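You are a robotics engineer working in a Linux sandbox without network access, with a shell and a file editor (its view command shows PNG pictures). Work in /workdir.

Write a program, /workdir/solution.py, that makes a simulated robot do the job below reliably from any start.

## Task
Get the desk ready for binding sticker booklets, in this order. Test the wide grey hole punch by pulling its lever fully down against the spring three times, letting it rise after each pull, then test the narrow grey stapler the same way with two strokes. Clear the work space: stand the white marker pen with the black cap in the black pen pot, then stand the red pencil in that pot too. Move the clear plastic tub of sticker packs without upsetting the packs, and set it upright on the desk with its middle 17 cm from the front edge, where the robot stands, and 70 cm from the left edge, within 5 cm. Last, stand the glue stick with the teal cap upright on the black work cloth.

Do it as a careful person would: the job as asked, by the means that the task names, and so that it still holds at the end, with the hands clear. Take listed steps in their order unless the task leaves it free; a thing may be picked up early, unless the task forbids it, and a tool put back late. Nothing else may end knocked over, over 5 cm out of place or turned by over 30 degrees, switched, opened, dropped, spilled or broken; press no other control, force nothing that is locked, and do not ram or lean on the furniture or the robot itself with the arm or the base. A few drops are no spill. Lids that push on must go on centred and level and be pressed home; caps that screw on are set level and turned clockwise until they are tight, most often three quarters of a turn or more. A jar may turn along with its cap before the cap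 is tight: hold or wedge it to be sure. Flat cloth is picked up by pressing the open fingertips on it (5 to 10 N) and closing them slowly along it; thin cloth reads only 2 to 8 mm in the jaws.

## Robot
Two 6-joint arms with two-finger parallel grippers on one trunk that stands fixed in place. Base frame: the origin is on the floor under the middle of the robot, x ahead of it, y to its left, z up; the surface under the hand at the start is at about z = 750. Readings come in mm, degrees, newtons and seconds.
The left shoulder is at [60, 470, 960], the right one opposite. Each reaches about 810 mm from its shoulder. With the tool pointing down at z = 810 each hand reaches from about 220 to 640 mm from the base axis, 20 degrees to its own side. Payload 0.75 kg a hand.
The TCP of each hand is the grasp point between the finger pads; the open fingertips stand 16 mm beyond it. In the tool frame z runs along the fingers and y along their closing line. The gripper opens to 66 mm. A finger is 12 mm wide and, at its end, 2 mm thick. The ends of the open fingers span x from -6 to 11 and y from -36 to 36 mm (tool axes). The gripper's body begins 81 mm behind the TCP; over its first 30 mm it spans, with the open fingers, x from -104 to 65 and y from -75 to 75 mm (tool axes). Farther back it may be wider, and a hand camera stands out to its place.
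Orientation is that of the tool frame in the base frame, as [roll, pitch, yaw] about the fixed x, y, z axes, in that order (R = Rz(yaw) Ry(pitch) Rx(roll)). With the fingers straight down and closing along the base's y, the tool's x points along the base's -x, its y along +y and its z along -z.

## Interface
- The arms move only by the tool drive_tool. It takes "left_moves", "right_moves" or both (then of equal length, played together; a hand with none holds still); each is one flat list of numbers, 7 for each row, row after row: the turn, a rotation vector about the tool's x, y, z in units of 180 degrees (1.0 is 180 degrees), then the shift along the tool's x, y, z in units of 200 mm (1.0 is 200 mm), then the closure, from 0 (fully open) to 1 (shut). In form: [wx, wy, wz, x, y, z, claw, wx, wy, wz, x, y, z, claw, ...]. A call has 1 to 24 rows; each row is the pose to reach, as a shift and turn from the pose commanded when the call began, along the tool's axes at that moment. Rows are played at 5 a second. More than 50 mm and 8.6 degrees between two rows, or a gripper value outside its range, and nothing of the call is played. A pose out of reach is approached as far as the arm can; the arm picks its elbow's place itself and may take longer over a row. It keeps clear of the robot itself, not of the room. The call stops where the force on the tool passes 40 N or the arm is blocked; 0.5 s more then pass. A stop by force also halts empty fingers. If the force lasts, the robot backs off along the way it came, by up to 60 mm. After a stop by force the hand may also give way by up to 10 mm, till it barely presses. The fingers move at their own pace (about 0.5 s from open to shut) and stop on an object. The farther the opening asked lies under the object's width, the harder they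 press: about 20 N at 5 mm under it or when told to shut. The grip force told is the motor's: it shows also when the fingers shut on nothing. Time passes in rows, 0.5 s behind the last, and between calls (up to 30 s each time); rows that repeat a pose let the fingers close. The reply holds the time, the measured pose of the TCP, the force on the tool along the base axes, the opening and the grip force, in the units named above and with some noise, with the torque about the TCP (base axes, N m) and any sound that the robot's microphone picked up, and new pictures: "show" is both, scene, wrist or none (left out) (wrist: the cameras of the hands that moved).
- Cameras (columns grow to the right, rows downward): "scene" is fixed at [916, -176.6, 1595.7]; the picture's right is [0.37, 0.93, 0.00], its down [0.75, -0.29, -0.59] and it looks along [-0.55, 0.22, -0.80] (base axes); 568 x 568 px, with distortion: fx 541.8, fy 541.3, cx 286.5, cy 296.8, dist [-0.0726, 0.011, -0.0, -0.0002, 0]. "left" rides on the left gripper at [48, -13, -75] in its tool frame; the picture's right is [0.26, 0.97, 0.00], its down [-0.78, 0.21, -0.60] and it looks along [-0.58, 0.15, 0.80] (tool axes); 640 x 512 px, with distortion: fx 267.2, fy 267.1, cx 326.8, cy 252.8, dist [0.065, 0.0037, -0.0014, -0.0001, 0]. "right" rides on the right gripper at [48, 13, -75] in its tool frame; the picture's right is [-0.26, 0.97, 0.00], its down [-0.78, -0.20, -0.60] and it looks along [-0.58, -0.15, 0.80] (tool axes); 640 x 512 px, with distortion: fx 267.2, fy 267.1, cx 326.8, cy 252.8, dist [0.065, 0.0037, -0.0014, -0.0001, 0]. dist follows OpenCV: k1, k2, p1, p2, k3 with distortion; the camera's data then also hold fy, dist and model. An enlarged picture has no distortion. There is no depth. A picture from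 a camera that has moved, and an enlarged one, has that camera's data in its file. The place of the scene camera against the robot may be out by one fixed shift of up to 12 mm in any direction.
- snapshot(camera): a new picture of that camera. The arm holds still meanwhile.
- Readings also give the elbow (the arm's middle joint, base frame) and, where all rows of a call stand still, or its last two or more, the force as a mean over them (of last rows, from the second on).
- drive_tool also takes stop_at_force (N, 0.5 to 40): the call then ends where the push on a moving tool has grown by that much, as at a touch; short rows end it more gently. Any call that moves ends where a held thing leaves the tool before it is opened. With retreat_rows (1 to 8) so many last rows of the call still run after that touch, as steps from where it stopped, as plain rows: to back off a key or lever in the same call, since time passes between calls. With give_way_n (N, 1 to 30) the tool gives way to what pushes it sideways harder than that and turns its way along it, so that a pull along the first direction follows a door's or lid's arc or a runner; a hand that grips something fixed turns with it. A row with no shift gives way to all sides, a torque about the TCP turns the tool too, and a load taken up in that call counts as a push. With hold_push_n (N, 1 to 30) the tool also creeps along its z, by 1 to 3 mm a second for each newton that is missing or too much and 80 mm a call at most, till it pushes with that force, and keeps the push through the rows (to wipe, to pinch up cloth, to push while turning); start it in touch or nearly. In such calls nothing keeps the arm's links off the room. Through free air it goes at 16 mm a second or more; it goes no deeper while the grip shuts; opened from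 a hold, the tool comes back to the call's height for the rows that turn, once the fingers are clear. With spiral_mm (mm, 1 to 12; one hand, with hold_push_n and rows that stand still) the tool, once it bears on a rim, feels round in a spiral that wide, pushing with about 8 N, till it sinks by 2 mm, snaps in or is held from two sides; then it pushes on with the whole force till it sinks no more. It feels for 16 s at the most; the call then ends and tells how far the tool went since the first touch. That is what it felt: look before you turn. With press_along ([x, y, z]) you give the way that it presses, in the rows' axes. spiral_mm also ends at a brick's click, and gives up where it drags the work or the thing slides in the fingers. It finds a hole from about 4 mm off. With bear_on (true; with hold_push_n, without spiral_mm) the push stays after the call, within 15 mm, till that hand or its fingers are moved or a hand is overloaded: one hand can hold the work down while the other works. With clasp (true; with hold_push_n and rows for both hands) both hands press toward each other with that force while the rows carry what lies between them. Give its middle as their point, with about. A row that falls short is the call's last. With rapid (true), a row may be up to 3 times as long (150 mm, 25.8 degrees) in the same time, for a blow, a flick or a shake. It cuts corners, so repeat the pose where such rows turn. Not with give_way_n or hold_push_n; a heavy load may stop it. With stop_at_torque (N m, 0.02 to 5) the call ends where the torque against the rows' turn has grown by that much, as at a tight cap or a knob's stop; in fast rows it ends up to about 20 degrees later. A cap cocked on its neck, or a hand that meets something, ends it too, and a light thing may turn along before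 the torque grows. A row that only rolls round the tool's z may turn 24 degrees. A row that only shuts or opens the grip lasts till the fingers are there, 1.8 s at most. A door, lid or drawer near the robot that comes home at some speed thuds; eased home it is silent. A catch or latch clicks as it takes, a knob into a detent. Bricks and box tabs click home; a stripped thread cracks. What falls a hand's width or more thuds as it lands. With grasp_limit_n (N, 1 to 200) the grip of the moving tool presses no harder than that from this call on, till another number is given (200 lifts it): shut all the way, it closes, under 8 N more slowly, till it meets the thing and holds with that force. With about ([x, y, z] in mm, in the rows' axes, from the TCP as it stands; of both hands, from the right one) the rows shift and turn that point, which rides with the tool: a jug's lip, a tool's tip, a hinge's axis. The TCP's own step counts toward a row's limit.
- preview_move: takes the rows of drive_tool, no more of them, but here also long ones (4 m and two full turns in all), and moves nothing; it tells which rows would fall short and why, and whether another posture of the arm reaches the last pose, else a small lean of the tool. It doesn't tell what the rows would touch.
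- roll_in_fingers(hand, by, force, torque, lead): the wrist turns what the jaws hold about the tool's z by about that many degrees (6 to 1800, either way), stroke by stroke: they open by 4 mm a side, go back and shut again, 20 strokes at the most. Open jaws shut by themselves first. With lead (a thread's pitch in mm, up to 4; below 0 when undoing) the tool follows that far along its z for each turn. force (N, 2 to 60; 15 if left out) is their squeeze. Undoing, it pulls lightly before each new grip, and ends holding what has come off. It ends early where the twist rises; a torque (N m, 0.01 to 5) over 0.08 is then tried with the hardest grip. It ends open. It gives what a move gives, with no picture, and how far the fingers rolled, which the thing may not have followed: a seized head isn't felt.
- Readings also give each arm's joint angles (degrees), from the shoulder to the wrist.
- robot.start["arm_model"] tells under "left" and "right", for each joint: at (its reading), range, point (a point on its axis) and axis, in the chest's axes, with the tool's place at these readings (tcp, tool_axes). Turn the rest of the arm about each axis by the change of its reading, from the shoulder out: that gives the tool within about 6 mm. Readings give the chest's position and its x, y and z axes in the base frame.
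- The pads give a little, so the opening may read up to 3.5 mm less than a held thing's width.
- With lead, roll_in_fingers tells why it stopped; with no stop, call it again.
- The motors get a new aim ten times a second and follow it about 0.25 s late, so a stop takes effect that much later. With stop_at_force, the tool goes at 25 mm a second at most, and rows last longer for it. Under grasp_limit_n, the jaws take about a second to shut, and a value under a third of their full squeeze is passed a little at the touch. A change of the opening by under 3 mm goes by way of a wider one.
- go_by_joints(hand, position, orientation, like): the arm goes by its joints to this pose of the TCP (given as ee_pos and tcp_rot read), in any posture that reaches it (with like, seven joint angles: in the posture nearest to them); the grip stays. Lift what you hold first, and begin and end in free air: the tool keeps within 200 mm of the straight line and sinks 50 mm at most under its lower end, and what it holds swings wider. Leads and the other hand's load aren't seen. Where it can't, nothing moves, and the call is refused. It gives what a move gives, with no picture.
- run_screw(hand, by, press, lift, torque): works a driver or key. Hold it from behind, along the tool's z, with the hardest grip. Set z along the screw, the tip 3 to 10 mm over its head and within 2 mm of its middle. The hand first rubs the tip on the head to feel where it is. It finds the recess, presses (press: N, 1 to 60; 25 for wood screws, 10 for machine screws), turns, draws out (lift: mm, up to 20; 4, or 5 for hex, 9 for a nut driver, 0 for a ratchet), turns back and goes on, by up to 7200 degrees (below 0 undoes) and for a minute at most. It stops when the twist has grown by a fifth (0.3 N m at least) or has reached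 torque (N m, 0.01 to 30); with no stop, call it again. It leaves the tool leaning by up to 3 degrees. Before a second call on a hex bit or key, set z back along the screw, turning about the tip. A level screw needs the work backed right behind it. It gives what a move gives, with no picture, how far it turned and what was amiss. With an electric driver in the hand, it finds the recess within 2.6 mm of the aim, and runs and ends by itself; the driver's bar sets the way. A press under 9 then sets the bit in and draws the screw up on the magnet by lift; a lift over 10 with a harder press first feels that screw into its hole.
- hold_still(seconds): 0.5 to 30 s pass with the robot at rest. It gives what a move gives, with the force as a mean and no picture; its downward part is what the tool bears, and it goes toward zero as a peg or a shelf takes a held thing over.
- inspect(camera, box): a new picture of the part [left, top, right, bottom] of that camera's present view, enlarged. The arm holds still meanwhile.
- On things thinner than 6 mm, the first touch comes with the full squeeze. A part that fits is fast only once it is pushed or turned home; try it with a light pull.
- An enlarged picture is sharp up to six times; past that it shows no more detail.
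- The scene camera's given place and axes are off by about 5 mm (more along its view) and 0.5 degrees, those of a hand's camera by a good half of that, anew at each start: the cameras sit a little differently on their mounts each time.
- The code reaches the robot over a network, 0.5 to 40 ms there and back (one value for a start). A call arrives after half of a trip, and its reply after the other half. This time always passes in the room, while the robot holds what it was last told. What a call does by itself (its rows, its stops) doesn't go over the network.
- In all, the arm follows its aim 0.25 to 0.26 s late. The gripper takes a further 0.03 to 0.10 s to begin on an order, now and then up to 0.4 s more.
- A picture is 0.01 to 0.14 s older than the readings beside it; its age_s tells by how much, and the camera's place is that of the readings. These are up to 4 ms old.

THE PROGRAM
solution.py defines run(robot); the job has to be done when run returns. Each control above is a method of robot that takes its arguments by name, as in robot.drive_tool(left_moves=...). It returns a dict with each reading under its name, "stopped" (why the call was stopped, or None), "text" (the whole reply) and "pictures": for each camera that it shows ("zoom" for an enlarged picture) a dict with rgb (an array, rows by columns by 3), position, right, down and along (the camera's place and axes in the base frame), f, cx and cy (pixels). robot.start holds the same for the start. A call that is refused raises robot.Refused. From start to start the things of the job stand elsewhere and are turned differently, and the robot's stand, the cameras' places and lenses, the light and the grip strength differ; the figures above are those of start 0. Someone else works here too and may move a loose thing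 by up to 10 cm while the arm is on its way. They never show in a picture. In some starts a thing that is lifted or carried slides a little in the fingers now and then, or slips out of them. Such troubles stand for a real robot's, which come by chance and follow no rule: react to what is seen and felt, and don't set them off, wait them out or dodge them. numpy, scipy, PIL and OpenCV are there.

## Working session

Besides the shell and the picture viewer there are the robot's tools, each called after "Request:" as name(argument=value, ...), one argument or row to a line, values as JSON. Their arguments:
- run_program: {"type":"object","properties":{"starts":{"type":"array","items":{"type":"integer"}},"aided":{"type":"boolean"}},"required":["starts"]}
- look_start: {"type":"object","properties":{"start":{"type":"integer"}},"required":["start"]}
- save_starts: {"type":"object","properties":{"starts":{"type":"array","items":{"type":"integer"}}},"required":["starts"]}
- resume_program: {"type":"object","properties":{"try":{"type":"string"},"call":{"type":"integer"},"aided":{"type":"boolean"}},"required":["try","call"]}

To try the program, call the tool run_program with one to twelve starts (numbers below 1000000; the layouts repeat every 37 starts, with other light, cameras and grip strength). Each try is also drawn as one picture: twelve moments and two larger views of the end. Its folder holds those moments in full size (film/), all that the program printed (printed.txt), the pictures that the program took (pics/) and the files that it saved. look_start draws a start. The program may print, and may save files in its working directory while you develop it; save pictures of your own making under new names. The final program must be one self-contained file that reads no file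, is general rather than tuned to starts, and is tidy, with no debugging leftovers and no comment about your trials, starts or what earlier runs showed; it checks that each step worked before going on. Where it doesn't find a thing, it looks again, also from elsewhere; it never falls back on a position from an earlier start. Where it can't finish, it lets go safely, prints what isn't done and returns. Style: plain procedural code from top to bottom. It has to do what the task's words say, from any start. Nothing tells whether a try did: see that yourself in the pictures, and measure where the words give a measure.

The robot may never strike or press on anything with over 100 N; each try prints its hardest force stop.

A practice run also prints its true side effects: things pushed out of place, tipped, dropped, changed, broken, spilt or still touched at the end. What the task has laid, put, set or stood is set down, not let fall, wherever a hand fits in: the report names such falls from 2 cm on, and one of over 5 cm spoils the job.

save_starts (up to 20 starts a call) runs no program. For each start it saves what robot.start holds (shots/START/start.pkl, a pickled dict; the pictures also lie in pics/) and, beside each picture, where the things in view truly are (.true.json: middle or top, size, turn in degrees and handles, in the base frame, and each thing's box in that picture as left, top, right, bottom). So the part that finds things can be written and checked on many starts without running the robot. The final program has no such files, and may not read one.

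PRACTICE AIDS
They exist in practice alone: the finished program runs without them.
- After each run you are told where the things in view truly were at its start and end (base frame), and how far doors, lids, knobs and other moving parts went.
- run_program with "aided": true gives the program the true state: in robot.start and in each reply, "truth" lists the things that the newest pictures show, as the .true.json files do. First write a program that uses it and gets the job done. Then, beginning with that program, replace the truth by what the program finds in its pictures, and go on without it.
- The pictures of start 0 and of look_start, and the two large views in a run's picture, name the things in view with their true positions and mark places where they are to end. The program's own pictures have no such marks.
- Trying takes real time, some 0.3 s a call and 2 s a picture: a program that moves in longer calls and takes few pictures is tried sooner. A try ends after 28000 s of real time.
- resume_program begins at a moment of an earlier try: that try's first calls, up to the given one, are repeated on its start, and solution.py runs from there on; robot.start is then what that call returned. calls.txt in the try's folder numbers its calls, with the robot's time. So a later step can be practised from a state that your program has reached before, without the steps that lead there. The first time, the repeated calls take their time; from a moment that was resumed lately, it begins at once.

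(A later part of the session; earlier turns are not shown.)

```bash
cd /workdir/dev/parts; cat 40_pictures* 50_finding*
```

```text
# ------------------------------------------------------------------------------------------------ pictures

WOOD_TINT = np.array([0.29, 0.36])


def eye_pose(job, view):
    """The calibrated pose of the camera that took a picture."""
    if view["camera"] == "scene":
        return view["told_eye"] @ twist(job["scene_error"])
    hand, arm = view["camera"], job[view["camera"]]
    mount = np.linalg.inv(tool_at(hand, view["joints"][hand])) @ view["told_eye"]
    tool = shifted(tool_at(hand, view["joints"][hand] + arm["offsets"]), arm["base_error"])
    return tool @ mount @ twist(arm["mount_error"])


def make_view(job, camera, picture):
    view = {"camera": camera, "rgb": np.asarray(picture["rgb"]),
            "lens": np.array([[picture["f"], 0, picture["cx"]], [0, picture.get("fy", picture["f"]), picture["cy"]],
                              [0, 0, 1]]),
            "dist": np.array(picture.get("dist", np.zeros(5)), float),
            "told_eye": frame(picture["position"], Rotation.from_matrix(
                np.transpose([picture["right"], picture["down"], picture["along"]])).as_matrix()),
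            "joints": {hand: read_joints(job, hand) for hand in SIDE},
            "openings": {hand: opening_of(job, hand) for hand in SIDE}}
    view["eye"] = eye_pose(job, view)
    view["colours"] = colour_maps(job, view)
    view["open"] = unblocked(job, view)
    return view


def look(job, camera):
    view = make_view(job, camera, job["robot"].snapshot(camera=camera)["pictures"][camera])
    job["last_view"][camera] = view
    return view


def zoom(job, camera, point, radius):
    """An enlarged picture of the surroundings of a point; None if the camera does not see it."""
    last = job["last_view"][camera]
    height, width = last["rgb"].shape[:2]
    (u, v), depth = project(last, point), (point - last["eye"][:3, 3]) @ last["eye"][:3, 2]
    if depth < 50 or not (0 < u < width and 0 < v < height):
        return None
    half = int(np.clip(last["lens"][0, 0] * radius / depth, height / 12, height / 2 - 2))
    u, v = int(np.clip(u, half, width - half)), int(np.clip(v, half, height - half))
    reply = job["robot"].inspect(camera=camera, box=[u - half, v - half, u + half, v + half])
    return make_view(job, camera, reply["pictures"]["zoom"])


def project(view, points):
    """The pixels of points in the base frame; points behind the camera fall far outside the picture."""
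    x, y, z = np.moveaxis((np.asarray(points, float) - view["eye"][:3, 3]) @ view["eye"][:3, :3], -1, 0)
    k1, k2, p1, p2, _ = view["dist"]
    ahead = z > 0.35 * np.hypot(x, y)
    x, y = x / np.where(ahead, z, 1e9), y / np.where(ahead, z, 1e9)
    r2 = x * x + y * y
    scale = 1 + k1 * r2 + k2 * r2 * r2
    u = view["lens"][0, 0] * (x * scale + 2 * p1 * x * y + p2 * (r2 + 2 * x * x)) + view["lens"][0, 2]
    v = view["lens"][1, 1] * (y * scale + p1 * (r2 + 2 * y * y) + 2 * p2 * x * y) + view["lens"][1, 2]
    return np.where(ahead[..., None], np.stack([u, v], -1), -9999)


def sample(image, pixels):
    grid = np.float32(pixels if pixels.ndim == 3 else pixels[None])
    values = cv2.remap(image, grid[..., 0], grid[..., 1], cv2.INTER_LINEAR)
    return values if pixels.ndim == 3 else values[0]


def level_grid(xs, ys, z):
    return np.stack(np.broadcast_arrays(xs[:, None], ys[None, :], z), -1).astype(float)


def ramp(values, low, high):
    return np.clip((values - low) / (high - low), 0, 1)


def colour_maps(job, view):
    """How much each pixel is of each colour, judged against the desk's wood in the same picture."""
    logs = np.log(cv2.GaussianBlur(np.float32(view["rgb"]), (0, 0), 0.6) + 6)
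    a, b, level = logs[..., 0] - logs[..., 1], logs[..., 1] - logs[..., 2], logs.mean(-1)
    wood = job["wood"].get(view["camera"], np.r_[WOOD_TINT, 4.6])
    for spread in (0.17, 0.1):
        like = (np.abs(a - wood[0]) < spread) & (np.abs(b - wood[1]) < spread)
        if like.mean() > 0.05:
            wood = np.array([np.median(a[like]), np.median(b[like]), np.median(level[like])])
    job["wood"][view["camera"]] = wood
    a, b, level = a - wood[0], b - wood[1], level - wood[2]
    greyness = -(a * WOOD_TINT[0] + b * WOOD_TINT[1]) / (WOOD_TINT @ WOOD_TINT)
    redness = (a * WOOD_TINT[1] - b * WOOD_TINT[0]) / np.linalg.norm(WOOD_TINT)
    grey = ramp(greyness, 0.45, 0.8) * ramp(greyness, 1.7, 1.35) * ramp(np.abs(redness), 0.25, 0.15)
    maps = {"wood": ramp(greyness, 0.7, 0.35) * ramp(greyness, -0.8, -0.5) * ramp(np.abs(redness), 0.2, 0.1),
            "light": grey * ramp(level, -0.15, 0.25), "white": grey * ramp(level, 0.2, 0.65),
            "dark": np.maximum(grey * ramp(level, 0.0, -0.4), ramp(level, -0.9, -1.3)),
            "red": ramp(redness, 0.12, 0.35) * ramp(greyness, 0.9, 0.6), "level": level,
            "bright": ramp(level, -0.1, 1.0) * ramp(greyness, 0.3, 0.7),
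            "teal": ramp(a, -0.55, -0.85) * ramp(np.abs(b + 0.36), 0.3, 0.18), "blue": ramp(b, -0.6, -0.85),
            "green": ramp(a, -0.4, -0.55) * ramp(b, -0.2, 0), "yellow": ramp(b, 0.3, 0.6) * ramp(a, -0.4, -0.25)}
    return {name: np.float32(image) for name, image in maps.items()}


def unblocked(job, view):
    """1 where a picture shows neither the arms nor the camera's own fingers."""
    mask = np.ones(view["rgb"].shape[:2], np.float32)
    for hand in SIDE:
        joints, opening = as_true(job, hand, view["joints"][hand]), view["openings"][hand]
        if hand == view["camera"]:
            wedge = np.array([[x * half, opening / 2 + y, z] for x in (-1, 1) for z, half, reach in
                              ((19, 9, 6), (-20, 14, 26), (-38, 18, 60), (-72, 24, 70)) for y in (-3, reach)])
            for sign in (-1, 1):
                rays = place(np.linalg.inv(view["eye"]) @ tool_at(hand, joints), wedge * [1, sign, 1])
                pixels = rays[:, :2] / np.maximum(rays[:, 2:], 2) * view["lens"][0, 0] + view["lens"][:2, 2]
                cv2.fillConvexPoly(mask, cv2.convexHull(np.int32(np.clip(pixels, -2e4, 2e4))), 0)
        else:
            balls = np.r_[arm_balls(hand, joints, opening), rod_balls(shoulder(hand), elbow(hand, joints), 36)]
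            depths = (balls[:, :3] - view["eye"][:3, 3]) @ view["eye"][:3, 2]
            for pixel, radius, depth in zip(project(view, balls[:, :3]), balls[:, 3], depths):
                if pixel[0] > -9000:
                    cv2.circle(mask, np.int32(pixel), int(view["lens"][0, 0] * (1.2 * radius + 2) / depth), 0, -1)
    return mask


def gather(views, colour, points):
    """The mean colour value of points over the views that show them, and how many views do."""
    total, count = 0, 0
    for view in views:
        pixels = project(view, points)
        shown = sample(view["open"], pixels)
        total, count = total + shown * sample(view["colours"][colour], pixels), count + shown
    return total / np.maximum(count, 1), count


# --------------------------------------------------------------------------------------------- calibration

GRAIN_STEP = 1.5
GRAIN_XS, GRAIN_YS = np.arange(80, 900, GRAIN_STEP), np.arange(-850, 950, GRAIN_STEP)


def grain(view):
    """The desk's grain seen from above, and where the picture shows it."""
    pixels = project(view, level_grid(GRAIN_XS, GRAIN_YS, DESK))
    wood = cv2.erode(np.float32(sample(view["colours"]["wood"] * view["open"], pixels) > 0.7), np.ones((3, 3)))
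    level = sample(view["colours"]["level"], pixels)
    mean = cv2.GaussianBlur(level * wood, (0, 0), 4) / (cv2.GaussianBlur(wood, (0, 0), 4) + 1e-3)
    return cv2.GaussianBlur(np.clip(level - mean, -0.15, 0.15) * wood, (0, 0), 0.7), wood


def sight_lines(view, points):
    return unit(place(np.linalg.inv(view["eye"]), points))


def match_grain(scene, view, reach):
    """Pairs of sight lines, of the scene camera and of a hand's camera, to the same spots of the grain."""
    (known, known_wood), (seen, seen_wood), half = grain(scene), grain(view), 14
    margin, size = half + reach, (2 * half + 1, 2 * half + 1)
    usable = (cv2.blur(seen_wood, size) > 0.85) & (cv2.blur(known_wood, size) > 0.5)
    spots = np.argwhere(usable[margin:-margin - 1:9, margin:-margin - 1:9]) * 9 + margin
    pairs = []
    for i, j in np.random.default_rng(0).permutation(spots)[:150]:
        fit = cv2.matchTemplate(known[i - margin:i + margin + 1, j - margin:j + margin + 1],
                                seen[i - half:i + half + 1, j - half:j + half + 1], cv2.TM_CCOEFF_NORMED)
        _, peak, _, (c, r) = cv2.minMaxLoc(fit)
        if peak > 0.65 and 0 < r < 2 * reach and 0 < c < 2 * reach:
            low, high = np.array([fit[r - 1, c], fit[r, c - 1]]), np.array([fit[r + 1, c], fit[r, c + 1]])
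            shift = np.array([r, c]) - reach + 0.5 * (low - high) / (low - 2 * peak + high - 1e-9)
            spot = np.array([GRAIN_XS[i], GRAIN_YS[j], DESK])
            pairs.append([spot + np.r_[shift * GRAIN_STEP, 0], spot])
    pairs = np.reshape(pairs, (-1, 2, 3))
    return sight_lines(scene, pairs[:, 0]), sight_lines(view, pairs[:, 1])


def set_errors(job, errors):
    job["scene_error"] = errors[:6]
    for hand, own in zip(SIDE, np.split(errors[6:], 2)):
        job[hand]["offsets"], job[hand]["mount_error"], job[hand]["base_error"] = np.split(own, [6, 12])


def mismatch(job, scene, view, pairs):
    """By how many thousandths of a radian the hand camera's sight lines miss the spots."""
    eye = eye_pose(job, scene)
    rays = pairs[0] @ eye[:3, :3].T
    spots = eye[:3, 3] + rays * (DESK - eye[2, 3]) / rays[:, 2:]
    return 1000 * (unit(place(np.linalg.inv(eye_pose(job, view)), spots)) - pairs[1])


def calibrate(job, scene, views):
    """Fit the joints' offsets and the cameras' errors so that all pictures agree on the desk's grain."""
    spread = np.r_[0.5, 0.5, 0.5, 11, 11, 11,
                   np.tile([1, 0.5, 0.6, 3.5, 2, 2.5, 0.3, 0.3, 0.3, 2.5, 2.5, 3.5, 4, 4, 3], 2)]

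    def residuals(errors, matches, scale):
        set_errors(job, errors * spread)
        misses = [mismatch(job, scene, view, pairs) / scale for view, pairs in matches]
        return np.concatenate([(miss / (1 + (miss ** 2).sum(1, keepdims=True)) ** 0.42).ravel() * 0.5
                               for miss in misses] + [errors])

    errors = np.zeros(len(spread))
    for reach, scales in ((45, (60, 15, 5)), (12, (8, 2.5)), (4, (2,))):
        matches = [(view, match_grain(scene, view, reach)) for view in views]
        for scale in scales:
            errors = least_squares(residuals, errors, args=(matches, scale), max_nfev=25, ftol=1e-4).x
        set_errors(job, errors * spread)
        for view in [scene] + views:
            view["eye"] = eye_pose(job, view)
    for view in [scene] + views:
        view["open"] = unblocked(job, view)
    agreed = [view["camera"] for view, pairs in matches
              if (np.linalg.norm(mismatch(job, scene, view, pairs), axis=1) < 5).sum() >= 15]
    return all(agreed.count(hand) >= 3 for hand in SIDE)


# ------------------------------------------------------------------------------------------ finding things

WORK_SPACE = (470, 0), (300, 660)


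def sleeve(start, end, radius, count=6, around=8):
    """Points on a cylinder round the x axis."""
    angles = np.arange(count * around) * 2 * np.pi * (1 + 1 / (count * around)) / around
    return np.c_[np.linspace(start, end, len(angles)), radius * np.cos(angles), radius * np.sin(angles)]


def outline(length, width, rounding, z, count=48):
    """Points round a level rectangle with these half sides, widened all round by the rounding."""
    angles = np.radians(np.arange(0, 360, 5) + 2.5)
    ways = np.c_[np.cos(angles), np.sin(angles)]
    corners = np.sign(ways) * [length, width] + rounding * ways
    corners = np.r_[corners, corners[:1]]
    along = np.r_[0, np.cumsum(np.linalg.norm(np.diff(corners, axis=0), axis=1))]
    spots = np.linspace(0, along[-1], count, endpoint=False)
    return np.c_[np.interp(spots, along, corners[:, 0]), np.interp(spots, along, corners[:, 1]), np.full(count, z)]


def sloped(points, rise):
    return points + points[:, :1] * rise * UP


def resting(height, yaws):
    return [frame((0, 0, DESK + height), turn_z(yaw)) for yaw in yaws]


# A look is a list of (colour, weight, points in the thing's own frame). Rods lie along their x axis, and the
# levers rise toward +x. A footprint is the half length, half width, rounding and height of the thing as an obstacle.
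KINDS = {
    "hole punch": {
        "look": [("light", 0.8, sloped(outline(39, 47, 4, 52, 40), 0.38)),
                 ("light", 0.2, sloped(outline(15, 22, 6, 56, 12), 0.38)),
                 ("light", -0.8, sloped(outline(47, 55, 5, 52, 40), 0.38)),
                 ("wood", -0.3, outline(42, 47, 6, 6, 32)), ("wood", 0.3, outline(48, 53, 10, 3, 32))],
        "rests": resting(0, range(0, 360, 10)), "footprint": (46, 51, 7, 76), "least": 0.6,
        "handle": (37, 0, 72), "stroke": 18.5},
    "stapler": {
        "look": [("light", 1.0, sleeve(-70, 56, 9, 5) @ turn_y(-6).T + [0, 0, 47]),
                 ("light", -0.6, sleeve(-70, 56, 24, 5) @ turn_y(-6).T + [0, 0, 47]),
                 ("light", -0.2, np.r_[sleeve(-92, -80, 8, 1), sleeve(66, 78, 8, 1)] @ turn_y(-6).T + [0, 0, 47]),
                 ("wood", -0.3, outline(66, 10, 6, 5, 32)), ("wood", 0.3, outline(70, 14, 12, 3, 32))],
        "rests": resting(0, range(0, 360, 6)), "footprint": (66, 10, 10, 60), "least": 0.55,
        "handle": (40, 0, 58), "stroke": 14.5},
    "marker": {
        "look": [("white", 0.7, sleeve(-15, 58, 5)), ("white", -0.5, sleeve(-15, 58, 14)),
                 ("white", -0.3, np.r_[sleeve(-32, -19, 4, 2), sleeve(62, 75, 4, 2)]),
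                 ("dark", 0.45, np.r_[sleeve(-65, -20, 6, 4), sleeve(62, 66, 6, 1)]),
                 ("dark", -0.3, np.r_[sleeve(-65, -20, 14, 4), sleeve(-76, -70, 5, 1), sleeve(70, 76, 5, 1)])],
        "rests": resting(9, range(0, 360, 6)), "footprint": (60, 0, 10, 19), "least": 0.45,
        "length": 135.0, "radius": 9.0, "insets": {1: 13, -1: 15}, "tip_height": 0.5},
    "pencil": {
        "look": [("red", 1.0, sleeve(-67, 62, 2)), ("red", -0.6, sleeve(-67, 62, 7)),
                 ("red", -0.3, np.r_[sleeve(-84, -71, 1.5, 2), sleeve(65, 75, 1.5, 2)]),
                 ("wood", -0.15, sleeve(65, 85, 2, 2)), ("wood", 0.15, sleeve(-92, -72, 2, 2))],
        "rests": resting(4, range(0, 360, 3)), "footprint": (82, 0, 5, 9), "least": 0.52,
        "length": 172.0, "radius": 4.0, "insets": {1: 16, -1: 27}, "tip_height": -3.0},
    "glue stick": {
        "look": [("teal", 0.7, sleeve(10, 44, 8)), ("teal", -0.4, sleeve(10, 44, 19)),
                 ("teal", -0.2, np.r_[sleeve(-20, -4, 4, 2), sleeve(56, 70, 4, 2)]),
                 ("light", 0.3, sleeve(-46, 0, 8)), ("light", -0.15, sleeve(-46, 0, 19))],
        "rests": [frame((0, 0, DESK + 48.5), turn_y(-90))] + resting(12.5, range(0, 360, 10)),
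        "footprint": (37, 0, 13, 26), "least": 0.35,
        "length": 97.0, "radius": 12.5, "insets": {1: 22}, "tip_height": 2.0},
    "pen pot": {
        "look": [("dark", 0.5, np.r_[outline(0, 0, 36, 4, 24), outline(0, 0, 22, 4, 12)]),
                 ("dark", -0.5, outline(0, 0, 46, 3)), ("wood", -0.3, outline(0, 0, 38, 4)),
                 ("wood", 0.3, outline(0, 0, 46, 3)), ("wood", -0.8, outline(0, 0, 40, 96)),
                 ("wood", 0.8, outline(0, 0, 46, 96))],
        "rests": resting(0, [0]), "footprint": (0, 0, 45, 176), "least": 0.48},
    "tub": {
        "look": [("bright", 1.5, outline(89, 53.5, 19, 65, 80)), ("bright", -0.75, outline(89, 53.5, 25, 65, 80)),
                 ("bright", -0.75, outline(89, 53.5, 13, 65, 80)),
                 ("wood", -0.3, outline(80, 45, 15, 62)), ("wood", 0.3, outline(89, 53.5, 30, 62))],
        "rests": resting(0, range(0, 180, 3)), "footprint": (89, 53.5, 21, 72), "least": 0.35},
    "desk corner": {
        "look": [("wood", 1.0, np.array([[x, -y, 0] for a in range(15, 135, 10) for x, y in ((a, 8), (8, a))])),
                 ("wood", -1.0, np.array([[x, -y, 0] for a in range(-5, 135, 10) for x, y in ((a, -8), (-8, a))]))],
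        "rests": resting(0, [0]), "least": 0.72},
}


def likeness(views, look_of, poses):
    """How well the pictures show this look at each of the poses."""
    total = 0
    for colour, weight, points in look_of:
        placed = np.einsum("nij,kj->nki", poses[:, :3, :3], points) + poses[:, None, :3, 3]
        values, counts = gather(views, colour, placed)
        total = total + weight * values.mean(1) / np.maximum(np.minimum(counts, 1).mean(1), 0.6)
    return total


def refine(views, look_of, pose, spread, rounds=7):
    """Move a pose to where the look fits best. The spread is a turn and a shift along the base's axes."""
    chance, mean, spread = np.random.default_rng(0), np.zeros(6), np.array(spread, float)

    def varied(steps):
        poses = np.tile(pose, (len(steps), 1, 1))
        poses[:, :3, :3] = Rotation.from_rotvec(steps[:, :3], degrees=True).as_matrix() @ pose[:3, :3]
        poses[:, :3, 3] += steps[:, 3:]
        return poses

    for _ in range(rounds):
        steps = mean + spread * chance.standard_normal((60 * np.count_nonzero(spread), 6))
        best = steps[np.argsort(-likeness(views, look_of, varied(steps)))[:len(steps) // 9]]
        mean, spread = best.mean(0), 0.75 * best.std(0) + 0.25 * spread
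    return varied(mean[None])[0], likeness(views, look_of, varied(mean[None]))[0]


def settle_on_desk(views, kind, pose):
    turning = 3.0 if len(kind["rests"]) > 1 and pose[2, 0] < 0.5 else 0.0
    return refine(views, kind["look"], pose, (0, 0, turning, 4, 4, 0))


def search(views, kind, middle, half):
    """A few rough resting poses, within a rectangle of the desk, at which the pictures may show a thing."""
    step, border = 3.0, 48
    xs, ys = (np.arange(m - h - border * step, m + h + border * step, step) for m, h in zip(middle, half))
    inner, layers, best, rests = (slice(border, -border),) * 2, {}, -9.0, 0
    for k, rest in enumerate(kind["rests"]):
        total = np.zeros((len(xs) - 2 * border, len(ys) - 2 * border), np.float32)
        for colour, weight, points in kind["look"]:
            for i, j, level in np.round(place(rest, points) / [step, step, 2 * step]).astype(int):
                if (colour, level) not in layers:
                    layers[colour, level] = gather(views, colour, level_grid(xs, ys, level * 2 * step))[0]
                total += weight / len(points) * layers[colour, level][border + i:i - border or None,
                                                                      border + j:j - border or None]
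        best, rests = np.maximum(best, total), np.where(total > best, k, rests)
    found = []
    for _ in range(3):
        i, j = np.unravel_index(best.argmax(), best.shape)
        found.append(shifted(kind["rests"][rests[i, j]], [xs[i + border], ys[j + border], 0]))
        best[max(i - 6, 0):i + 7, max(j - 6, 0):j + 7] = -9
    return found


def best_fit(views, kind, middle, half, rough_views=None):
    """The resting pose at which the pictures show a thing, or None if they do not show it."""
    fits = [settle_on_desk(views, kind, pose) for pose in search(rough_views or views, kind, middle, half)]
    pose, fit = max(fits, key=lambda found: found[1])
    TRACE("fit", [n for n in KINDS if KINDS[n] is kind], pose[:3, 3], round(heading(pose[:2, 0])), [round(float(f), 2) for _, f in fits])
    return pose if fit > kind["least"] else None


def note(job, name, pose):
    kind = KINDS[name]
    *shape, height = kind["footprint"] if pose[2, 0] < 0.5 else (0, 0, kind["radius"], kind["length"])
    job["things"][name] = {"pose": pose, "block": (*pose[:2, 3], heading(pose[:2, 0]), *shape, DESK + height)}


def spot(job, name, views, near=None, rough_views=None):
    """Search the pictures for a thing, near a point or all over the work space, and note where it is."""
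    area = WORK_SPACE if near is None else (near[:2], (125, 125))
    pose = best_fit(views, KINDS[name], *area, rough_views)
    if pose is not None:
        note(job, name, pose)
    return pose is not None


def where(job, name):
    return job["things"][name]["pose"]
```

```bash
cd /workdir/dev/parts; cat 55_survey* 60_levers* 65_holding*
```

```text
# -------------------------------------------------------------------------------------------------- survey

PARKED = {"left": frame((280, 625, 1050), pointing(35, 0, 0)), "right": frame((280, -625, 1050), pointing(-35, 0, 0))}
LOOKOUTS = {
    "left": [((330, 470, 1040), (80, 55, 155)), ((520, 330, 1060), (0, 45, 165)), ((470, 60, 1040), (-45, 40, 155)),
             ((330, 330, 980), (-30, 10, 110)), ((340, 130, 1000), (-45, 20, 0)), ((330, 330, 980), (0, 0, 0)),
             ((380, 200, 1000), (0, 10, -100))],
    "right": [((350, -330, 980), (0, 0, -90)), ((400, -300, 1000), (10, 20, 0)), ((300, -200, 960), (50, 0, 0)),
              ((330, -120, 980), (45, 10, 100)), ((380, -150, 1030), (70, 55, 160)), ((480, -300, 1040), (20, 45, 150))]}
CORNER_LOOKOUTS = [((380, 200, 1000), (0, 10, -100)), ((330, 400, 1000), (10, 15, -80)), ((300, 600, 1000), (20, 15, -80))]
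ON_DESK = ["hole punch", "stapler", "marker", "pencil", "pen pot", "tub", "glue stick"]


def park(job, *hands):
    for hand in hands:
        if np.linalg.norm(difference(true_pose(job, hand), PARKED[hand])[1]) > 30:
            travel(job, hand, PARKED[hand])


def look_round(job, rise=0):
    """A scene picture with the arms out of the way, and the pictures that the hands take on a round each."""
    job["things"]["anything"] = {"block": (620, 100, 0, 210, 500, 0, DESK + 180)}
    park(job, *SIDE)
    views = [look(job, "scene")]
    for hand in SIDE:
        set_fingers(job, hand, FULL_OPENING)
        for position, orientation in LOOKOUTS[hand]:
            travel(job, hand, frame(position + rise * UP, pointing(*orientation)))
            views.append(look(job, hand))
        park(job, hand)
    del job["things"]["anything"]
    return views


def find_tub_goal(job, views):
    """Where the tub is to stand, measured from the front left corner of the desk."""
    outward = [view for view in views if view["camera"] == "left" and view["eye"][1, 2] > 0.4]
    corner = best_fit(outward, KINDS["desk corner"], (150, 900), (200, 330)) if outward else None
    for position, orientation in CORNER_LOOKOUTS:
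        if corner is None:
            travel(job, "left", frame(position, pointing(*orientation)))
            corner = best_fit([look(job, "left")], KINDS["desk corner"], (150, 900), (200, 330))
    if corner is None:
        raise RuntimeError("the desk's edges were not found")
    return corner[:3, 3] + [170, -700, 0]


def survey(job):
    """Calibrate the arms and the cameras, find the things and measure the desk."""
    views = look_round(job)
    if not calibrate(job, views[0], views[1:]):
        views += look_round(job, 30)[1:]
        if not calibrate(job, views[0], views[1:]):
            raise RuntimeError("the cameras could not be calibrated")
    for name in ON_DESK:
        if not spot(job, name, views, rough_views=views[:1]) and not spot(job, name, views):
            find_again(job, name)
    job["tub_goal"] = find_tub_goal(job, views)


def find_again(job, name):
    """Look for a thing all over the work space: from the scene camera, then from the hands."""
    job["things"].pop(name, None)
    park(job, *SIDE)
    scene = look(job, "scene")
    if not spot(job, name, [scene]) and not spot(job, name, look_round(job, 15)):
        raise RuntimeError(f"the {name} was not found")


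def refresh(job):
    """Note where the things stand now, as far as the scene camera shows them."""
    scene = look(job, "scene")
    for name in list(job["things"]):
        before = where(job, name)
        if np.linalg.norm(settle_on_desk([scene], KINDS[name], before)[0][:2, 3] - before[:2, 3]) > 8 \
                or likeness([scene], KINDS[name]["look"], before[None])[0] < KINDS[name]["least"]:
            spot(job, name, [scene], before[:3, 3])


def close_views(job, hand, point, radius):
    return [view for view in (look(job, hand), zoom(job, "scene", point, radius)) if view is not None]


def approach(job, name, plan, height):
    """Hover over a thing and look, until it lies where it was expected. Gives the hand and its pose at the thing."""
    for _ in range(6):
        before = where(job, name)
        hand, pose = plan(job, name)
        park(job, OTHER[hand])
        if opening_of(job, hand) < FULL_OPENING - 5:
            set_fingers(job, hand, FULL_OPENING)
        travel(job, hand, tool_at(hand, above(hand, pose, height)))
        if not spot(job, name, close_views(job, hand, before[:3, 3], 170), before[:3, 3]):
            find_again(job, name)
            continue
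        turn, shift = difference(before, where(job, name))
        if np.linalg.norm(shift) < 9 and np.linalg.norm(turn) < 7:
            return hand, where(job, name) @ np.linalg.inv(before) @ pose
    raise RuntimeError(f"the {name} does not stay in its place")


def room_at(job, hand, pose, opening, *ignored):
    """How far the hand stays from the desk (but for its fingers) and the things; very little if out of reach."""
    joints = reach_joints(hand, pose)
    if joints is None:
        return -99.0
    balls, fingers = arm_balls(hand, joints, opening), 2 * len(FINGER_BALLS)
    return min(block_gaps(balls, blocks_but(job, *ignored)).min(), (balls[fingers:, 2] - balls[fingers:, 3]).min() - DESK)


def ease(hand, pose):
    """How many degrees the wrist and the elbow stay from their limits."""
    joints = solve_joints(hand, pose)
    return min((joints - JOINT_LOW).min(), (JOINT_HIGH - joints).min(), joints[2] - 28)


# -------------------------------------------------------------------------------------------------- levers

def plan_press(job, name):
    """A hand and its pose with the shut fingertips on the lever's handle."""
    handle, options = place(where(job, name), KINDS[name]["handle"]), []
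    for hand in SIDE:
        away = handle - shoulder(hand)
        for lean in (0, 12, 24):
            for turn in (0, 90, 180, 270):
                axes = pointing(heading(away), lean, heading(away) - heading(where(job, name)[:2, 0]) + turn)
                pose = frame(handle - 16 * axes[:, 2], axes)
                room = min(room_at(job, hand, shifted(pose, rise * UP), 0, name) for rise in (-25, 40))
                worth = min(room, 20) + min(ease(hand, pose), 30) / 2 - lean - np.linalg.norm(away) / 20 + 3 * (turn % 180 > 0)
                options.append((worth, room, hand, pose))
    _, room, hand, pose = max(options, key=lambda option: option[0])
    if room < 0:
        raise RuntimeError(f"no hand gets at the {name}")
    return hand, pose


def stroke(job, hand, touch, full):
    """Press a lever down until it goes no farther, and let it rise. True if it went its full way against a stop."""
    def depth():
        return touch[2, 3] - true_pose(job, hand)[2, 3]

    move(job, hand, shifted(touch, 6 * UP), within=2.0)
    stopped, at_stop = move(job, hand, shifted(touch, (1 - full) * UP), step=4.0, learn=False, push=11.0), False
    for _ in range(6):
        if stopped or at_stop or depth() > full + 9:
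            break
        before, aim = depth(), solve_joints(hand, job[hand]["aim"])
        stopped = play(job, hand, [tool_at(hand, aim - 5.0 * yielding(hand, aim))] * 3)
        force = job["reading"][hand + "_ft_force"][2]
        TRACE("press", depth(), force, true_pose(job, hand)[:3, 3] - touch[:3, 3], job["reading"][hand + "_ft_force"], stopped)
        at_stop = depth() - before < 0.9 and force > 22
    reached = depth()
    let_up(job, hand, shifted(touch, 18 * UP))
    return (at_stop or bool(stopped)) and abs(reached - full) < 8


def let_up(job, hand, goal):
    """Take the push off without a jerk, and rise to the goal."""
    arm = job[hand]
    play(job, hand, [tool_at(hand, read_joints(job, hand))] * 2)
    arm["direction"] = np.zeros(6)
    move(job, hand, goal, step=8.0, learn=False)


def test_lever(job, name, strokes):
    for _ in range(strokes + 3):
        if strokes == 0:
            break
        hand, touch = approach(job, name, plan_press, 70)
        set_fingers(job, hand, 0)
        while strokes and stroke(job, hand, touch, KINDS[name]["stroke"]):
            strokes -= 1
        move(job, hand, tool_at(hand, above(hand, touch, 70)))
        set_fingers(job, hand, FULL_OPENING)
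    if strokes:
        raise RuntimeError(f"the {name} did not go fully down")
    park(job, hand)


# ------------------------------------------------------------------------------------ taking and letting go

def holds(job):
    """Whether the fingers still stand as far apart as the thing is wide."""
    grip = job["grip"]
    return grip is not None and max(0.45, grip["width"] - 5) < opening_of(job, grip["hand"]) < grip["width"] + 4


def check_grip(job):
    if not holds(job):
        raise RuntimeError(f"the {job['grip']['name']} is not in the fingers")


def take(job, name, hand, pose, width, opening, shape):
    """Close the fingers on a thing. Its shape is a set of spheres in its own frame."""
    set_fingers(job, hand, opening)
    move(job, hand, shifted(pose, 14 * UP), within=1.5)
    move(job, hand, pose, step=4.0, learn=False)
    set_fingers(job, hand, 0)
    held = np.linalg.inv(true_pose(job, hand)) @ where(job, name)
    TRACE("take", name, difference(pose, true_pose(job, hand)), opening_of(job, hand), job["reading"][hand + "_ft_force"])
    job["grip"] = {"name": name, "hand": hand, "width": width, "opening": opening, "held": held, "shape": shape,
                   "home": true_pose(job, hand), "last_seen": where(job, name)}
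    del job["things"][name]
    check_grip(job)


def load_of(job):
    return carry_balls(job["grip"]["held"], job["grip"]["shape"])


def carry(job, goal, within=None):
    travel(job, job["grip"]["hand"], goal, load_of(job), within)
    check_grip(job)


def lift(job, height):
    hand = job["grip"]["hand"]
    move(job, hand, tool_at(hand, above(hand, true_pose(job, hand), height)), step=10.0)
    check_grip(job)


def release(job, gap, away):
    """Open the fingers by this much and draw them off along the given way."""
    grip = job["grip"]
    hand = grip["hand"]
    set_fingers(job, hand, grip["width"] + gap)
    note(job, grip["name"], true_pose(job, hand) @ grip["held"])
    job["grip"] = None
    move(job, hand, shifted(true_pose(job, hand), away), step=10.0)


def set_down(job, pose):
    """Carry the held thing over a tool pose at which it rests on the desk, lower it and let go."""
    hand = job["grip"]["hand"]
    carry(job, tool_at(hand, above(hand, pose, 35)))
    move(job, hand, shifted(pose, 10 * UP), within=2.0)
    move(job, hand, pose, step=3.0, learn=False)
    check_grip(job)
    release(job, job["grip"]["opening"] - job["grip"]["width"], 50 * UP)


def let_go(job):
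    """Put back what is held, open the fingers and take the hands out of the way."""
    grip = job["grip"]
    if holds(job):
        try:
            set_down(job, grip["home"])
        except RuntimeError:
            if holds(job):
                raise
    if job["grip"] is not None:
        note(job, grip["name"], grip["last_seen"])
        release(job, 12, 50 * UP)
    park(job, *SIDE)
```

```bash
cd /workdir/dev; cat parts/70_rods*; cat x4.py; cat logger.py; cat build.py; cat common.py ds.py pics.py
```

```text
# ---------------------------------------------------------------------------------------------- lying rods

# A rod is taken near one end with the hand leaning along it, so that a turn of the wrist can stand it up.
END_GRIPS = [(50, 0), (45, 0), (40, 0), (35, 0), (30, 0), (25, 0), (35, 180), (30, 180), (25, 180)]
MIDDLE_GRIPS = [(0, 0), (0, 180), (15, 0), (15, 180), (30, 0), (30, 180)]


def rod_opening(name):
    return 2 * KINDS[name]["radius"] + 20


def rod_grip(name, rod, along, end, lean, roll):
    """The tool pose with the fingertips' lower corners on the desk beside a spot of the rod."""
    axes = pointing(heading(-end * rod[:2, 0]), lean, roll)
    corner = np.r_[place(rod, [along, 0, 0])[:2], DESK + KINDS[name]["tip_height"]]
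    return frame(corner - axes @ [6 * np.cos(np.radians(roll)), 0, 16], axes)


def grip_room(job, name, hand, pose):
    return min(room_at(job, hand, shifted(pose, rise * UP), rod_opening(name), name) for rise in (0, 50))


def best_end_grip(job, name, hand, rod):
    """The worth of the best grip at an end of the rod, and its tool pose; None if there is no such grip."""
    options = []
    for end, inset in KINDS[name]["insets"].items():
        for lean, roll in END_GRIPS:
            pose = rod_grip(name, rod, end * (KINDS[name]["length"] / 2 - inset), end, lean, roll)
            room = grip_room(job, name, hand, pose)
            if room > 3:
                options.append((min(lean, 46) + min(room, 12) + min(ease(hand, pose), 12) - inset, pose))
    return max(options, key=lambda option: option[0], default=None)


def plan_relay(job, name, taker):
    """A grip at the rod's middle, and a tool pose that lays it where the taker can get it by an end."""
    rod, grips = where(job, name), []
    for hand in SIDE:
        for end in (1, -1):
            for lean, roll in MIDDLE_GRIPS:
                pose = rod_grip(name, rod, 0, end, lean, roll)
                room = grip_room(job, name, hand, pose)
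                if room > 0:
                    grips.append((lean - min(room, 10) - min(ease(hand, pose), 10), hand, pose))
    places = [frame((x, y, rod[2, 3]), turn_z(yaw)) for x in range(280, 520, 30) for y in range(-560, 561, 40)
              for yaw in range(0, 360, 30)]
    places.sort(key=lambda new: np.linalg.norm(new[:3, 3] - rod[:3, 3]) + angle_between(new[:3, 0], rod[:3, 0]) / 2)
    for new in places:
        if block_gaps(carry_balls(new, rod_shape(name)), blocks_but(job, name)).min() < 25:
            continue
        grip = best_end_grip(job, name, taker, new)
        if grip is not None and grip[0] > 62 - max(KINDS[name]["insets"].values()):
            for _, hand, pose in sorted(grips, key=lambda option: option[0]):
                if grip_room(job, name, hand, new @ np.linalg.inv(rod) @ pose) > 8:
                    return hand, pose, new @ np.linalg.inv(rod) @ pose
    raise RuntimeError(f"no hand gets at the {name}")


def rod_shape(name):
    half, radius = KINDS[name]["length"] / 2, KINDS[name]["radius"]
    return rod_balls([radius - half, 0, 0], [half - radius, 0, 0], radius + 1)


def take_rod(job, name, hand, pose):
    take(job, name, hand, pose, 2 * KINDS[name]["radius"], rod_opening(name), rod_shape(name))
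    held = job["grip"]["held"]
    along = unit(held[:3, 0] * [1, 0, 1])
    job["grip"]["held"] = frame(held[:3, 3] * [1, 0, 1], np.c_[along, [0, 1, 0], np.cross(along, [0, 1, 0])])
    lift(job, 40)


def take_by_end(job, name, taker):
    """Pick a lying rod up by an end; where it lies awkwardly, lay it somewhere better first."""
    def plan(job, name):
        grip = best_end_grip(job, name, taker, where(job, name))
        return plan_relay(job, name, taker)[:2] if grip is None else (taker, grip[1])

    for _ in range(3):
        hand, pose = approach(job, name, plan, 55)
        along = place(np.linalg.inv(where(job, name)), pose[:3, 3] + 16 * pose[:3, 2])[0]
        if abs(along) > 15:
            take_rod(job, name, hand, pose)
            job["grip"]["end"] = np.sign(along)
            return
        _, middle, laid = plan_relay(job, name, taker)
        new = laid @ np.linalg.inv(middle) @ where(job, name)
        take_rod(job, name, hand, pose)
        set_down(job, shifted(new @ np.linalg.inv(job["grip"]["last_seen"]) @ pose, 2 * UP))
    raise RuntimeError(f"the {name} could not be taken by an end")


def tip_in_tool(job):
    """The frame at the free tip of the held rod, with its z up the rod, in the tool's frame."""
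    grip = job["grip"]
    return grip["held"] @ frame((-grip["end"] * KINDS[grip["name"]]["length"] / 2, 0, 0), turn_y(90 * grip["end"]))


def upright_over(job, tip, azimuth):
    """The tool pose that holds the rod upright with its tip here and the fingers pointing toward the azimuth."""
    tool = np.linalg.inv(tip_in_tool(job))
    return frame(tip, turn_z(azimuth - heading(tool[:2, 2]))) @ tool


def measure_held(job, views):
    """Fit the held rod to the pictures. True if they show it."""
    grip = job["grip"]
    tool, look_of = true_pose(job, grip["hand"]), KINDS[grip["name"]]["look"]
    pinch = frame(tool[:3, 3] + 14 * tool[:3, 2], tool[:3, :3])
    guesses = np.array([pinch @ frame(axes=turn_y(swing)) @ np.linalg.inv(pinch) @ tool @ grip["held"]
                        @ frame((slide, 0, 0)) for swing in range(-40, 41, 2) for slide in range(-20, 21, 5)])
    guess = guesses[likeness(views, look_of, guesses).argmax()]
    rod, fit = refine(views, look_of, guess, (1.5, 1.5, 0, 2.5, 2.5, 2.5), 9)
    TRACE("held", round(float(fit), 2), difference(tool @ grip["held"], rod), "tip", (rod @ np.linalg.inv(grip["held"]) @ tip_in_tool(job))[:3, 3], "axis", rod[:3, 0] * 57.3)
    if fit > 0.35:
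        grip["held"] = np.linalg.inv(tool) @ rod
    return fit > 0.35


# ------------------------------------------------------------------------------------------------- pen pot

POT_FLOOR, POT_RIM, POT_INSIDE = DESK + 4, DESK + 98, 37.0
# The thin pens lean on the rim: colour, radius, length, distance of the foot and of the top from the middle.
POT_PENS = [("yellow", 4, 172, 22, 42), ("green", 4, 172, 22, 42), ("blue", 5.5, 142, 19, 37),
            ("red", 5.5, 142, 19, 37), ("dark", 5.5, 142, 19, 37)]
# The upper part of a standing marker, from its top down: with a red plug, with a black plug or with a black cap.
MARKER_TOPS = {
    "red": [("red", 1.0, sleeve(0, 5, 6, 3)), ("red", -0.7, sleeve(-4, 10, 14, 3)), ("light", 0.4, sleeve(12, 40, 5, 3))],
    1: [("dark", 0.6, sleeve(0, 6, 6, 3)), ("dark", -0.4, sleeve(-4, 10, 14, 3)), ("light", 0.6, sleeve(10, 45, 6, 4)),
        ("light", -0.4, sleeve(10, 45, 14, 4))],
    -1: [("dark", 1.0, sleeve(2, 48, 6)), ("dark", -0.7, sleeve(-4, 40, 14)), ("light", 0.3, sleeve(54, 75, 5, 3))]}


def watch_pot(job, hand):
    """Bring a hand to where its camera sees the pot and the air over it from the side."""
    pot = where(job, "pen pot")[:3, 3]
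    away = (pot - shoulder(hand)) * [1, 1, 0]
    spot_xy = shoulder(hand) + unit(away) * min(np.linalg.norm(away) - 360, 640)
    travel(job, hand, frame((*spot_xy[:2], DESK + 290), pointing(heading(away), 42, 0)))
    look(job, hand)


def pot_views(job, watcher, top):
    """Enlarged pictures of the pot, up to this height, from the scene camera and from the watching hand."""
    middle = np.r_[where(job, "pen pot")[:2, 3], (DESK + top) / 2]
    views = [zoom(job, camera, middle, (top - DESK) / 2 + 45) for camera in ("scene", watcher)]
    return [view for view in views if view is not None]


def marker_top(job, views, look_of, others):
    """The pose (x down the marker, from its top) at which a marker of this look stands in the pot, and its fit."""
    pot = where(job, "pen pot")[:3, 3]
    tops = [pot + [x, y, 139] for x in range(-33, 34, 3) for y in range(-33, 34, 3) if np.hypot(x, y) < 35]
    poses = np.array([frame(top, turn_y(90)) for top in tops
                      if all(np.linalg.norm(top - other[:3, 3]) > 15 for other in others)])
    return refine(views, look_of, poses[likeness(views, look_of, poses).argmax()], (3, 3, 0, 2, 2, 1), 5)


def pot_contents(job, views):
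    """Spheres along all that stands in the pot."""
    pot, balls = where(job, "pen pot"), []
    for colour, radius, length, foot, top in POT_PENS:
        leaning = frame((foot, 0, 4), turn_y(np.degrees(np.arcsin((top - foot) / length)) - 90))
        poses = np.array([pot @ frame(axes=turn_z(azimuth)) @ leaning for azimuth in range(0, 360, 3)])
        look_of = [(colour, 1.0, sleeve(80, length - 22, radius / 2)), (colour, -0.7, sleeve(80, length - 22, 2 * radius))]
        fits = likeness(views, look_of, poses)
        TRACE("pen", colour, fits.argmax() * 3, round(float(fits.max()), 2))
        if fits.max() > 0.15:
            balls.append(carry_balls(poses[fits.argmax()], rod_balls([0, 0, 0], [length - radius, 0, 0], radius)))
    tops = []
    for key in ["red"] + ([job["marker_end"]] if "marker_end" in job else []):
        top, fit = marker_top(job, views, MARKER_TOPS[key], tops)
        TRACE("top", key, top[:3, 3] - pot[:3, 3], top[:3, 0] * 57.3, round(float(fit), 2))
        tops.append(top)
        balls.append(carry_balls(top, rod_balls([6, 0, 0], [100, 0, 0], 9.5)))
    return np.concatenate(balls)


def plan_entry(job, contents):
    """The freest spot in the pot for the held rod, the height at which to let go, and the way the fingers point."""
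    grip, pot = job["grip"], where(job, "pen pot")[:3, 3]
    hand, radius = grip["hand"], grip["width"] / 2
    spots = pot[:2] + np.array([[x, y] for x in range(-30, 31, 2) for y in range(-30, 31, 2)])
    gaps = np.linalg.norm(spots[:, None] - contents[:, :2], axis=-1) - contents[:, 3] - radius
    wall = POT_INSIDE - radius - np.linalg.norm(spots - pot[:2], axis=1)
    upper = np.minimum(gaps[:, contents[:, 2] > POT_RIM].min(1), wall)
    entry = spots[(upper + 0.4 * np.minimum(gaps.min(1), wall)).argmax()]
    obstacles = np.r_[contents, np.c_[pot + outline(0, 0, 40, 96), np.full(48, 4)]]
    fingers, options = np.r_[finger_balls(grip["width"] + 6), HAND_BALLS], []
    for azimuth in range(-180, 180, 6):
        low, high = (upright_over(job, (*entry, z), azimuth) for z in (POT_FLOOR, DESK + 195))
        room = min(room_at(job, hand, pose, grip["width"], "pen pot") for pose in (low, high))
        if room > 5 and straight_way(hand, [high, low]):
            for drop in (4, 8, 12):
                gap = min(ball_gap(carry_balls(shifted(low, rise * UP), fingers), obstacles)
                          for rise in (drop, drop + 12, drop + 24))
                worth = min(gap, 5) - drop / 4 + min(ease(hand, low), ease(hand, high), 20) / 4 + min(room, 25) / 5
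                options.append((worth, azimuth, drop, gap))
    if not options:
        raise RuntimeError("the hand cannot get over the pen pot")
    _, azimuth, drop, gap = max(options)
    TRACE("entry", entry - pot[:2], "room", upper.max(), "azimuth", azimuth, "drop", drop, "gap", gap, len(options))
    return entry, POT_FLOOR + drop, azimuth


def insert(job, watcher, contents):
    """Lower the held rod into the pot in stages, looking at both before each, and let go near the floor."""
    hand = job["grip"]["hand"]
    length = KINDS[job["grip"]["name"]]["length"]
    for _ in range(4):
        entry, floor, azimuth = plan_entry(job, contents)
        carry(job, upright_over(job, (*entry, DESK + 195), azimuth))
        before, views = where(job, "pen pot")[:3, 3], pot_views(job, watcher, DESK + 195 + length)
        if not spot(job, "pen pot", views, before):
            raise RuntimeError("the pen pot is not where it was")
        if not measure_held(job, views):
            raise RuntimeError("the held rod is not to be seen")
        tip = true_pose(job, hand) @ tip_in_tool(job)
        if np.linalg.norm(where(job, "pen pot")[:3, 3] - before) > 6:
            contents = pot_contents(job, views)
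        elif angle_between(tip[:3, 2], UP) < 8:
            entry = entry + (where(job, "pen pot")[:3, 3] - before)[:2]
            break
    else:
        raise RuntimeError("the rod could not be lined up over the pen pot")
    for height in (DESK + 153, POT_RIM):
        move(job, hand, upright_over(job, (*entry, height), azimuth), within=1.2, step=6.0)
        check_grip(job)
        TRACE("at", (true_pose(job, hand) @ tip_in_tool(job))[:3, 3] - [*entry, 0], job["reading"][hand + "_ft_force"])
        measure_held(job, pot_views(job, watcher, height + length))
        TRUE(job)
    move(job, hand, upright_over(job, (*entry, floor), azimuth), step=6.0)
    check_grip(job)
    TRACE("bottom", (true_pose(job, hand) @ tip_in_tool(job))[:3, 3] - [*entry, 0], job["reading"][hand + "_ft_force"])
    pot_views(job, watcher, DESK + 200)
    TRUE(job)
    name = job["grip"]["name"]
    if name == "marker":
        job["marker_end"] = job["grip"]["end"]
    release(job, 7, -50 * true_pose(job, hand)[:3, 2] + 15 * UP)
    del job["things"][name]


def stand_in_pot(job, name):
    pot = where(job, "pen pot")[:3, 3]
    hand = min(SIDE, key=lambda side: np.linalg.norm(shoulder(side) - pot))
    take_by_end(job, name, hand)
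    TRUE(job)
    watch_pot(job, OTHER[hand])
    views = pot_views(job, OTHER[hand], DESK + 180)
    if not spot(job, "pen pot", views, pot):
        raise RuntimeError("the pen pot is not where it was")
    insert(job, OTHER[hand], pot_contents(job, views))
    park(job, hand)
    pot_contents(job, pot_views(job, OTHER[hand], DESK + 180))
    TRUE(job)


def run(robot):
    job=new_job(robot); t=_time.time()
    survey(job); print('survey',_time.time()-t,job['tub_goal'])
    stand_in_pot(job,'marker'); print('t',_time.time()-t)
    stand_in_pot(job,'pencil'); print('t',_time.time()-t)


import pickle as _pickle, time as _time, traceback as _tb
_LOG=[]; _JOB={}
class _Robot:
    def __init__(s,r):
        s.r=r; s.start=r.start; s.Refused=r.Refused; s.note('start',{},r.start)
    def note(s,name,kw,r):
        d={k:v for k,v in r.items() if k!='pictures'}; d['pictures']={c:{k:v for k,v in p.items() if k!='rgb'} for c,p in r.get('pictures',{}).items()}
        d['call']=name; d['kw']=kw; d['n']=len(_LOG); d['stack']=[f.name for f in _tb.extract_stack()[:-2]][-7:]
        if 'job' in _JOB:
            j=_JOB['job']; d['aim']={h:j[h]['aim'].copy() for h in SIDE}
        _LOG.append(d)
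    def __getattr__(s,name):
        def f(**kw):
            r=getattr(s.r,name)(**kw); s.note(name,kw,r); return r
        return f
_print=print; _OUT=[]
def print(*a): _OUT.append(f'[{len(_LOG)-1}] '+' '.join(str(x) for x in a))
TRACE=print
def TRUE(job,*names):
    T=[e for e in _LOG if 'truth' in e]
    for t in (T[-1]['truth'] if T else []):
        if t['name'] in(names or ('marker pen','pencil')): print('   TRUE',t['name'],t.get('centre',t.get('top')),'yaw',t.get('yaw',''),'tilt',t.get('tilt',''),t.get('foot_top_z',''))
np.set_printoptions(precision=1,suppress=True,linewidth=200)
_new_job=new_job
def new_job(robot):
    _JOB['job']=_new_job(robot); return _JOB['job']
_run=run
def run(robot):
    try: _run(_Robot(robot))
    except Exception: print(_tb.format_exc()); _print('CRASH')
    finally:
        j=_JOB['job']; _LOG[0]['errors']=np.concatenate([j['scene_error']]+[j[h][k] for h in SIDE for k in('offsets','mount_error','base_error')])
        _pickle.dump(_LOG,open('log.pkl','wb')); open('out.txt','w').write('\n'.join(_OUT)+'\n')
import sys,glob
out=''.join(open(f).read() for f in sorted(glob.glob('/workdir/dev/parts/*.py')))
open('/workdir/dev/sol.py','w').write(out)
for f in sys.argv[1:]: out+=open('/workdir/dev/'+f).read()
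open('/workdir/solution.py','w').write(out)
import pickle, json, numpy as np, cv2
def load(s):
    d=pickle.load(open(f'/workdir/shots/{s}/start.pkl','rb'))
    return d
def truth(s):
    out=[]
    seen=set()
    for c in ['scene','left','right']:
        try: t=json.load(open(f'/workdir/shots/{s}/pics/000_{c}.true.json'))['things']
        except Exception: continue
        for x in t:
            key=(x['name'],tuple(x.get('centre',x.get('top'))))
            if key not in seen:
                seen.add(key); out.append(x)
    return out
def save(name,rgb): cv2.imwrite('/workdir/viz/'+name,np.ascontiguousarray(rgb[...,::-1]))
def sheet(ims,cols):
    h=max(i.shape[0] for i in ims); w=max(i.shape[1] for i in ims)
    rows=(len(ims)+cols-1)//cols
    o=np.zeros((rows*h,cols*w,3),np.uint8)
    for k,i in enumerate(ims):
        o[k//cols*h:k//cols*h+i.shape[0],k%cols*w:k%cols*w+i.shape[1]]=i
    return o
import glob,os
def runlog(d):
    L=pickle.load(open(f'/workdir/runs/{d}/log.pkl','rb'))
    files={c:sorted(glob.glob(f'/workdir/runs/{d}/pics/*_{c}.png'),key=lambda f:int(os.path.basename(f).split('_')[0])) for c in('left','right','scene','zoom')}
    for e in L:
        for c,p in e['pictures'].items():
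            p['file']=files[c].pop(0); p['rgb']=np.ascontiguousarray(cv2.imread(p['file'])[...,::-1])
    return L
from common import *
import time,sys,os
exec(open('/workdir/dev/sol.py').read())
np.set_printoptions(precision=1,suppress=True,linewidth=200)
TRUE=TRACE=lambda *a:None
STARTS=[1,2,5,6,11,18,28,31,32,33]
class R0:
    def __init__(s,e): s.start=e
def all_views(d,errors=None):
    L=runlog(d); job=new_job(R0(L[0]))
    set_errors(job,L[0]['errors'] if errors is None else errors)
    V=[];T={}
    for e in L:
        if 'left_ee_pos' in e: job['reading']=e
        for t in e.get('truth',[]):
            k=t['name']+('' if t.get('tilt',0)<20 else ' up%d'%round(t['foot_top_z'][1]))+(' m' if t['name']=='pen pot' and 'centre' in t else '')
            T.setdefault(k,t)
        for c,p in e['pictures'].items():
            v=make_view(job,c if c!='zoom' else e['kw']['camera'],p); v['zoom']=c=='zoom'; v['n']=e['n']; V.append(v)
    return job,V,T,L
def errs(job): return np.concatenate([job['scene_error']]+[job[h][k] for h in SIDE for k in('offsets','mount_error','base_error')])
def dataset(s,fresh=False):
    f=f'/workdir/dev/cal_{s}.npy'; d=f'006_start{s}'
    have=os.path.exists(f) and not fresh
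    job,V,T,L=all_views(d,np.load(f) if have else np.zeros(36))
    V=[v for v in V if v['n']>0]
    scene=V[0]; views=[v for v in V if v['camera']!='scene']; zooms=[v for v in V if v['zoom']]
    if not have:
        t=time.time(); ok=calibrate(job,scene,views); np.save(f,errs(job)); print(s,ok,'%.0fs'%(time.time()-t),errs(job)[:6],errs(job)[6:21],errs(job)[21:])
        return dataset(s)
    return job,scene,views,zooms,T
if __name__=='__main__':
    for s in map(int,sys.argv[1:]): dataset(s,True)
from common import *
import sys
d=sys.argv[1]; L=runlog(d); sc=float(sys.argv[2]); cols=int(sys.argv[3]); want=[]
for a in sys.argv[4:]:
    lo,_,hi=a.partition('-'); want+=range(int(lo),int(hi or lo)+1)
ims=[]
for e in L:
    if e['n'] in want:
        for c,p in e['pictures'].items():
            im=cv2.resize(p['rgb'],None,fx=sc,fy=sc,interpolation=cv2.INTER_AREA); cv2.putText(im,str(e['n']),(3,14),0,.5,(255,255,0),1); ims.append(im)
save('a.png',sheet(ims,cols))
```

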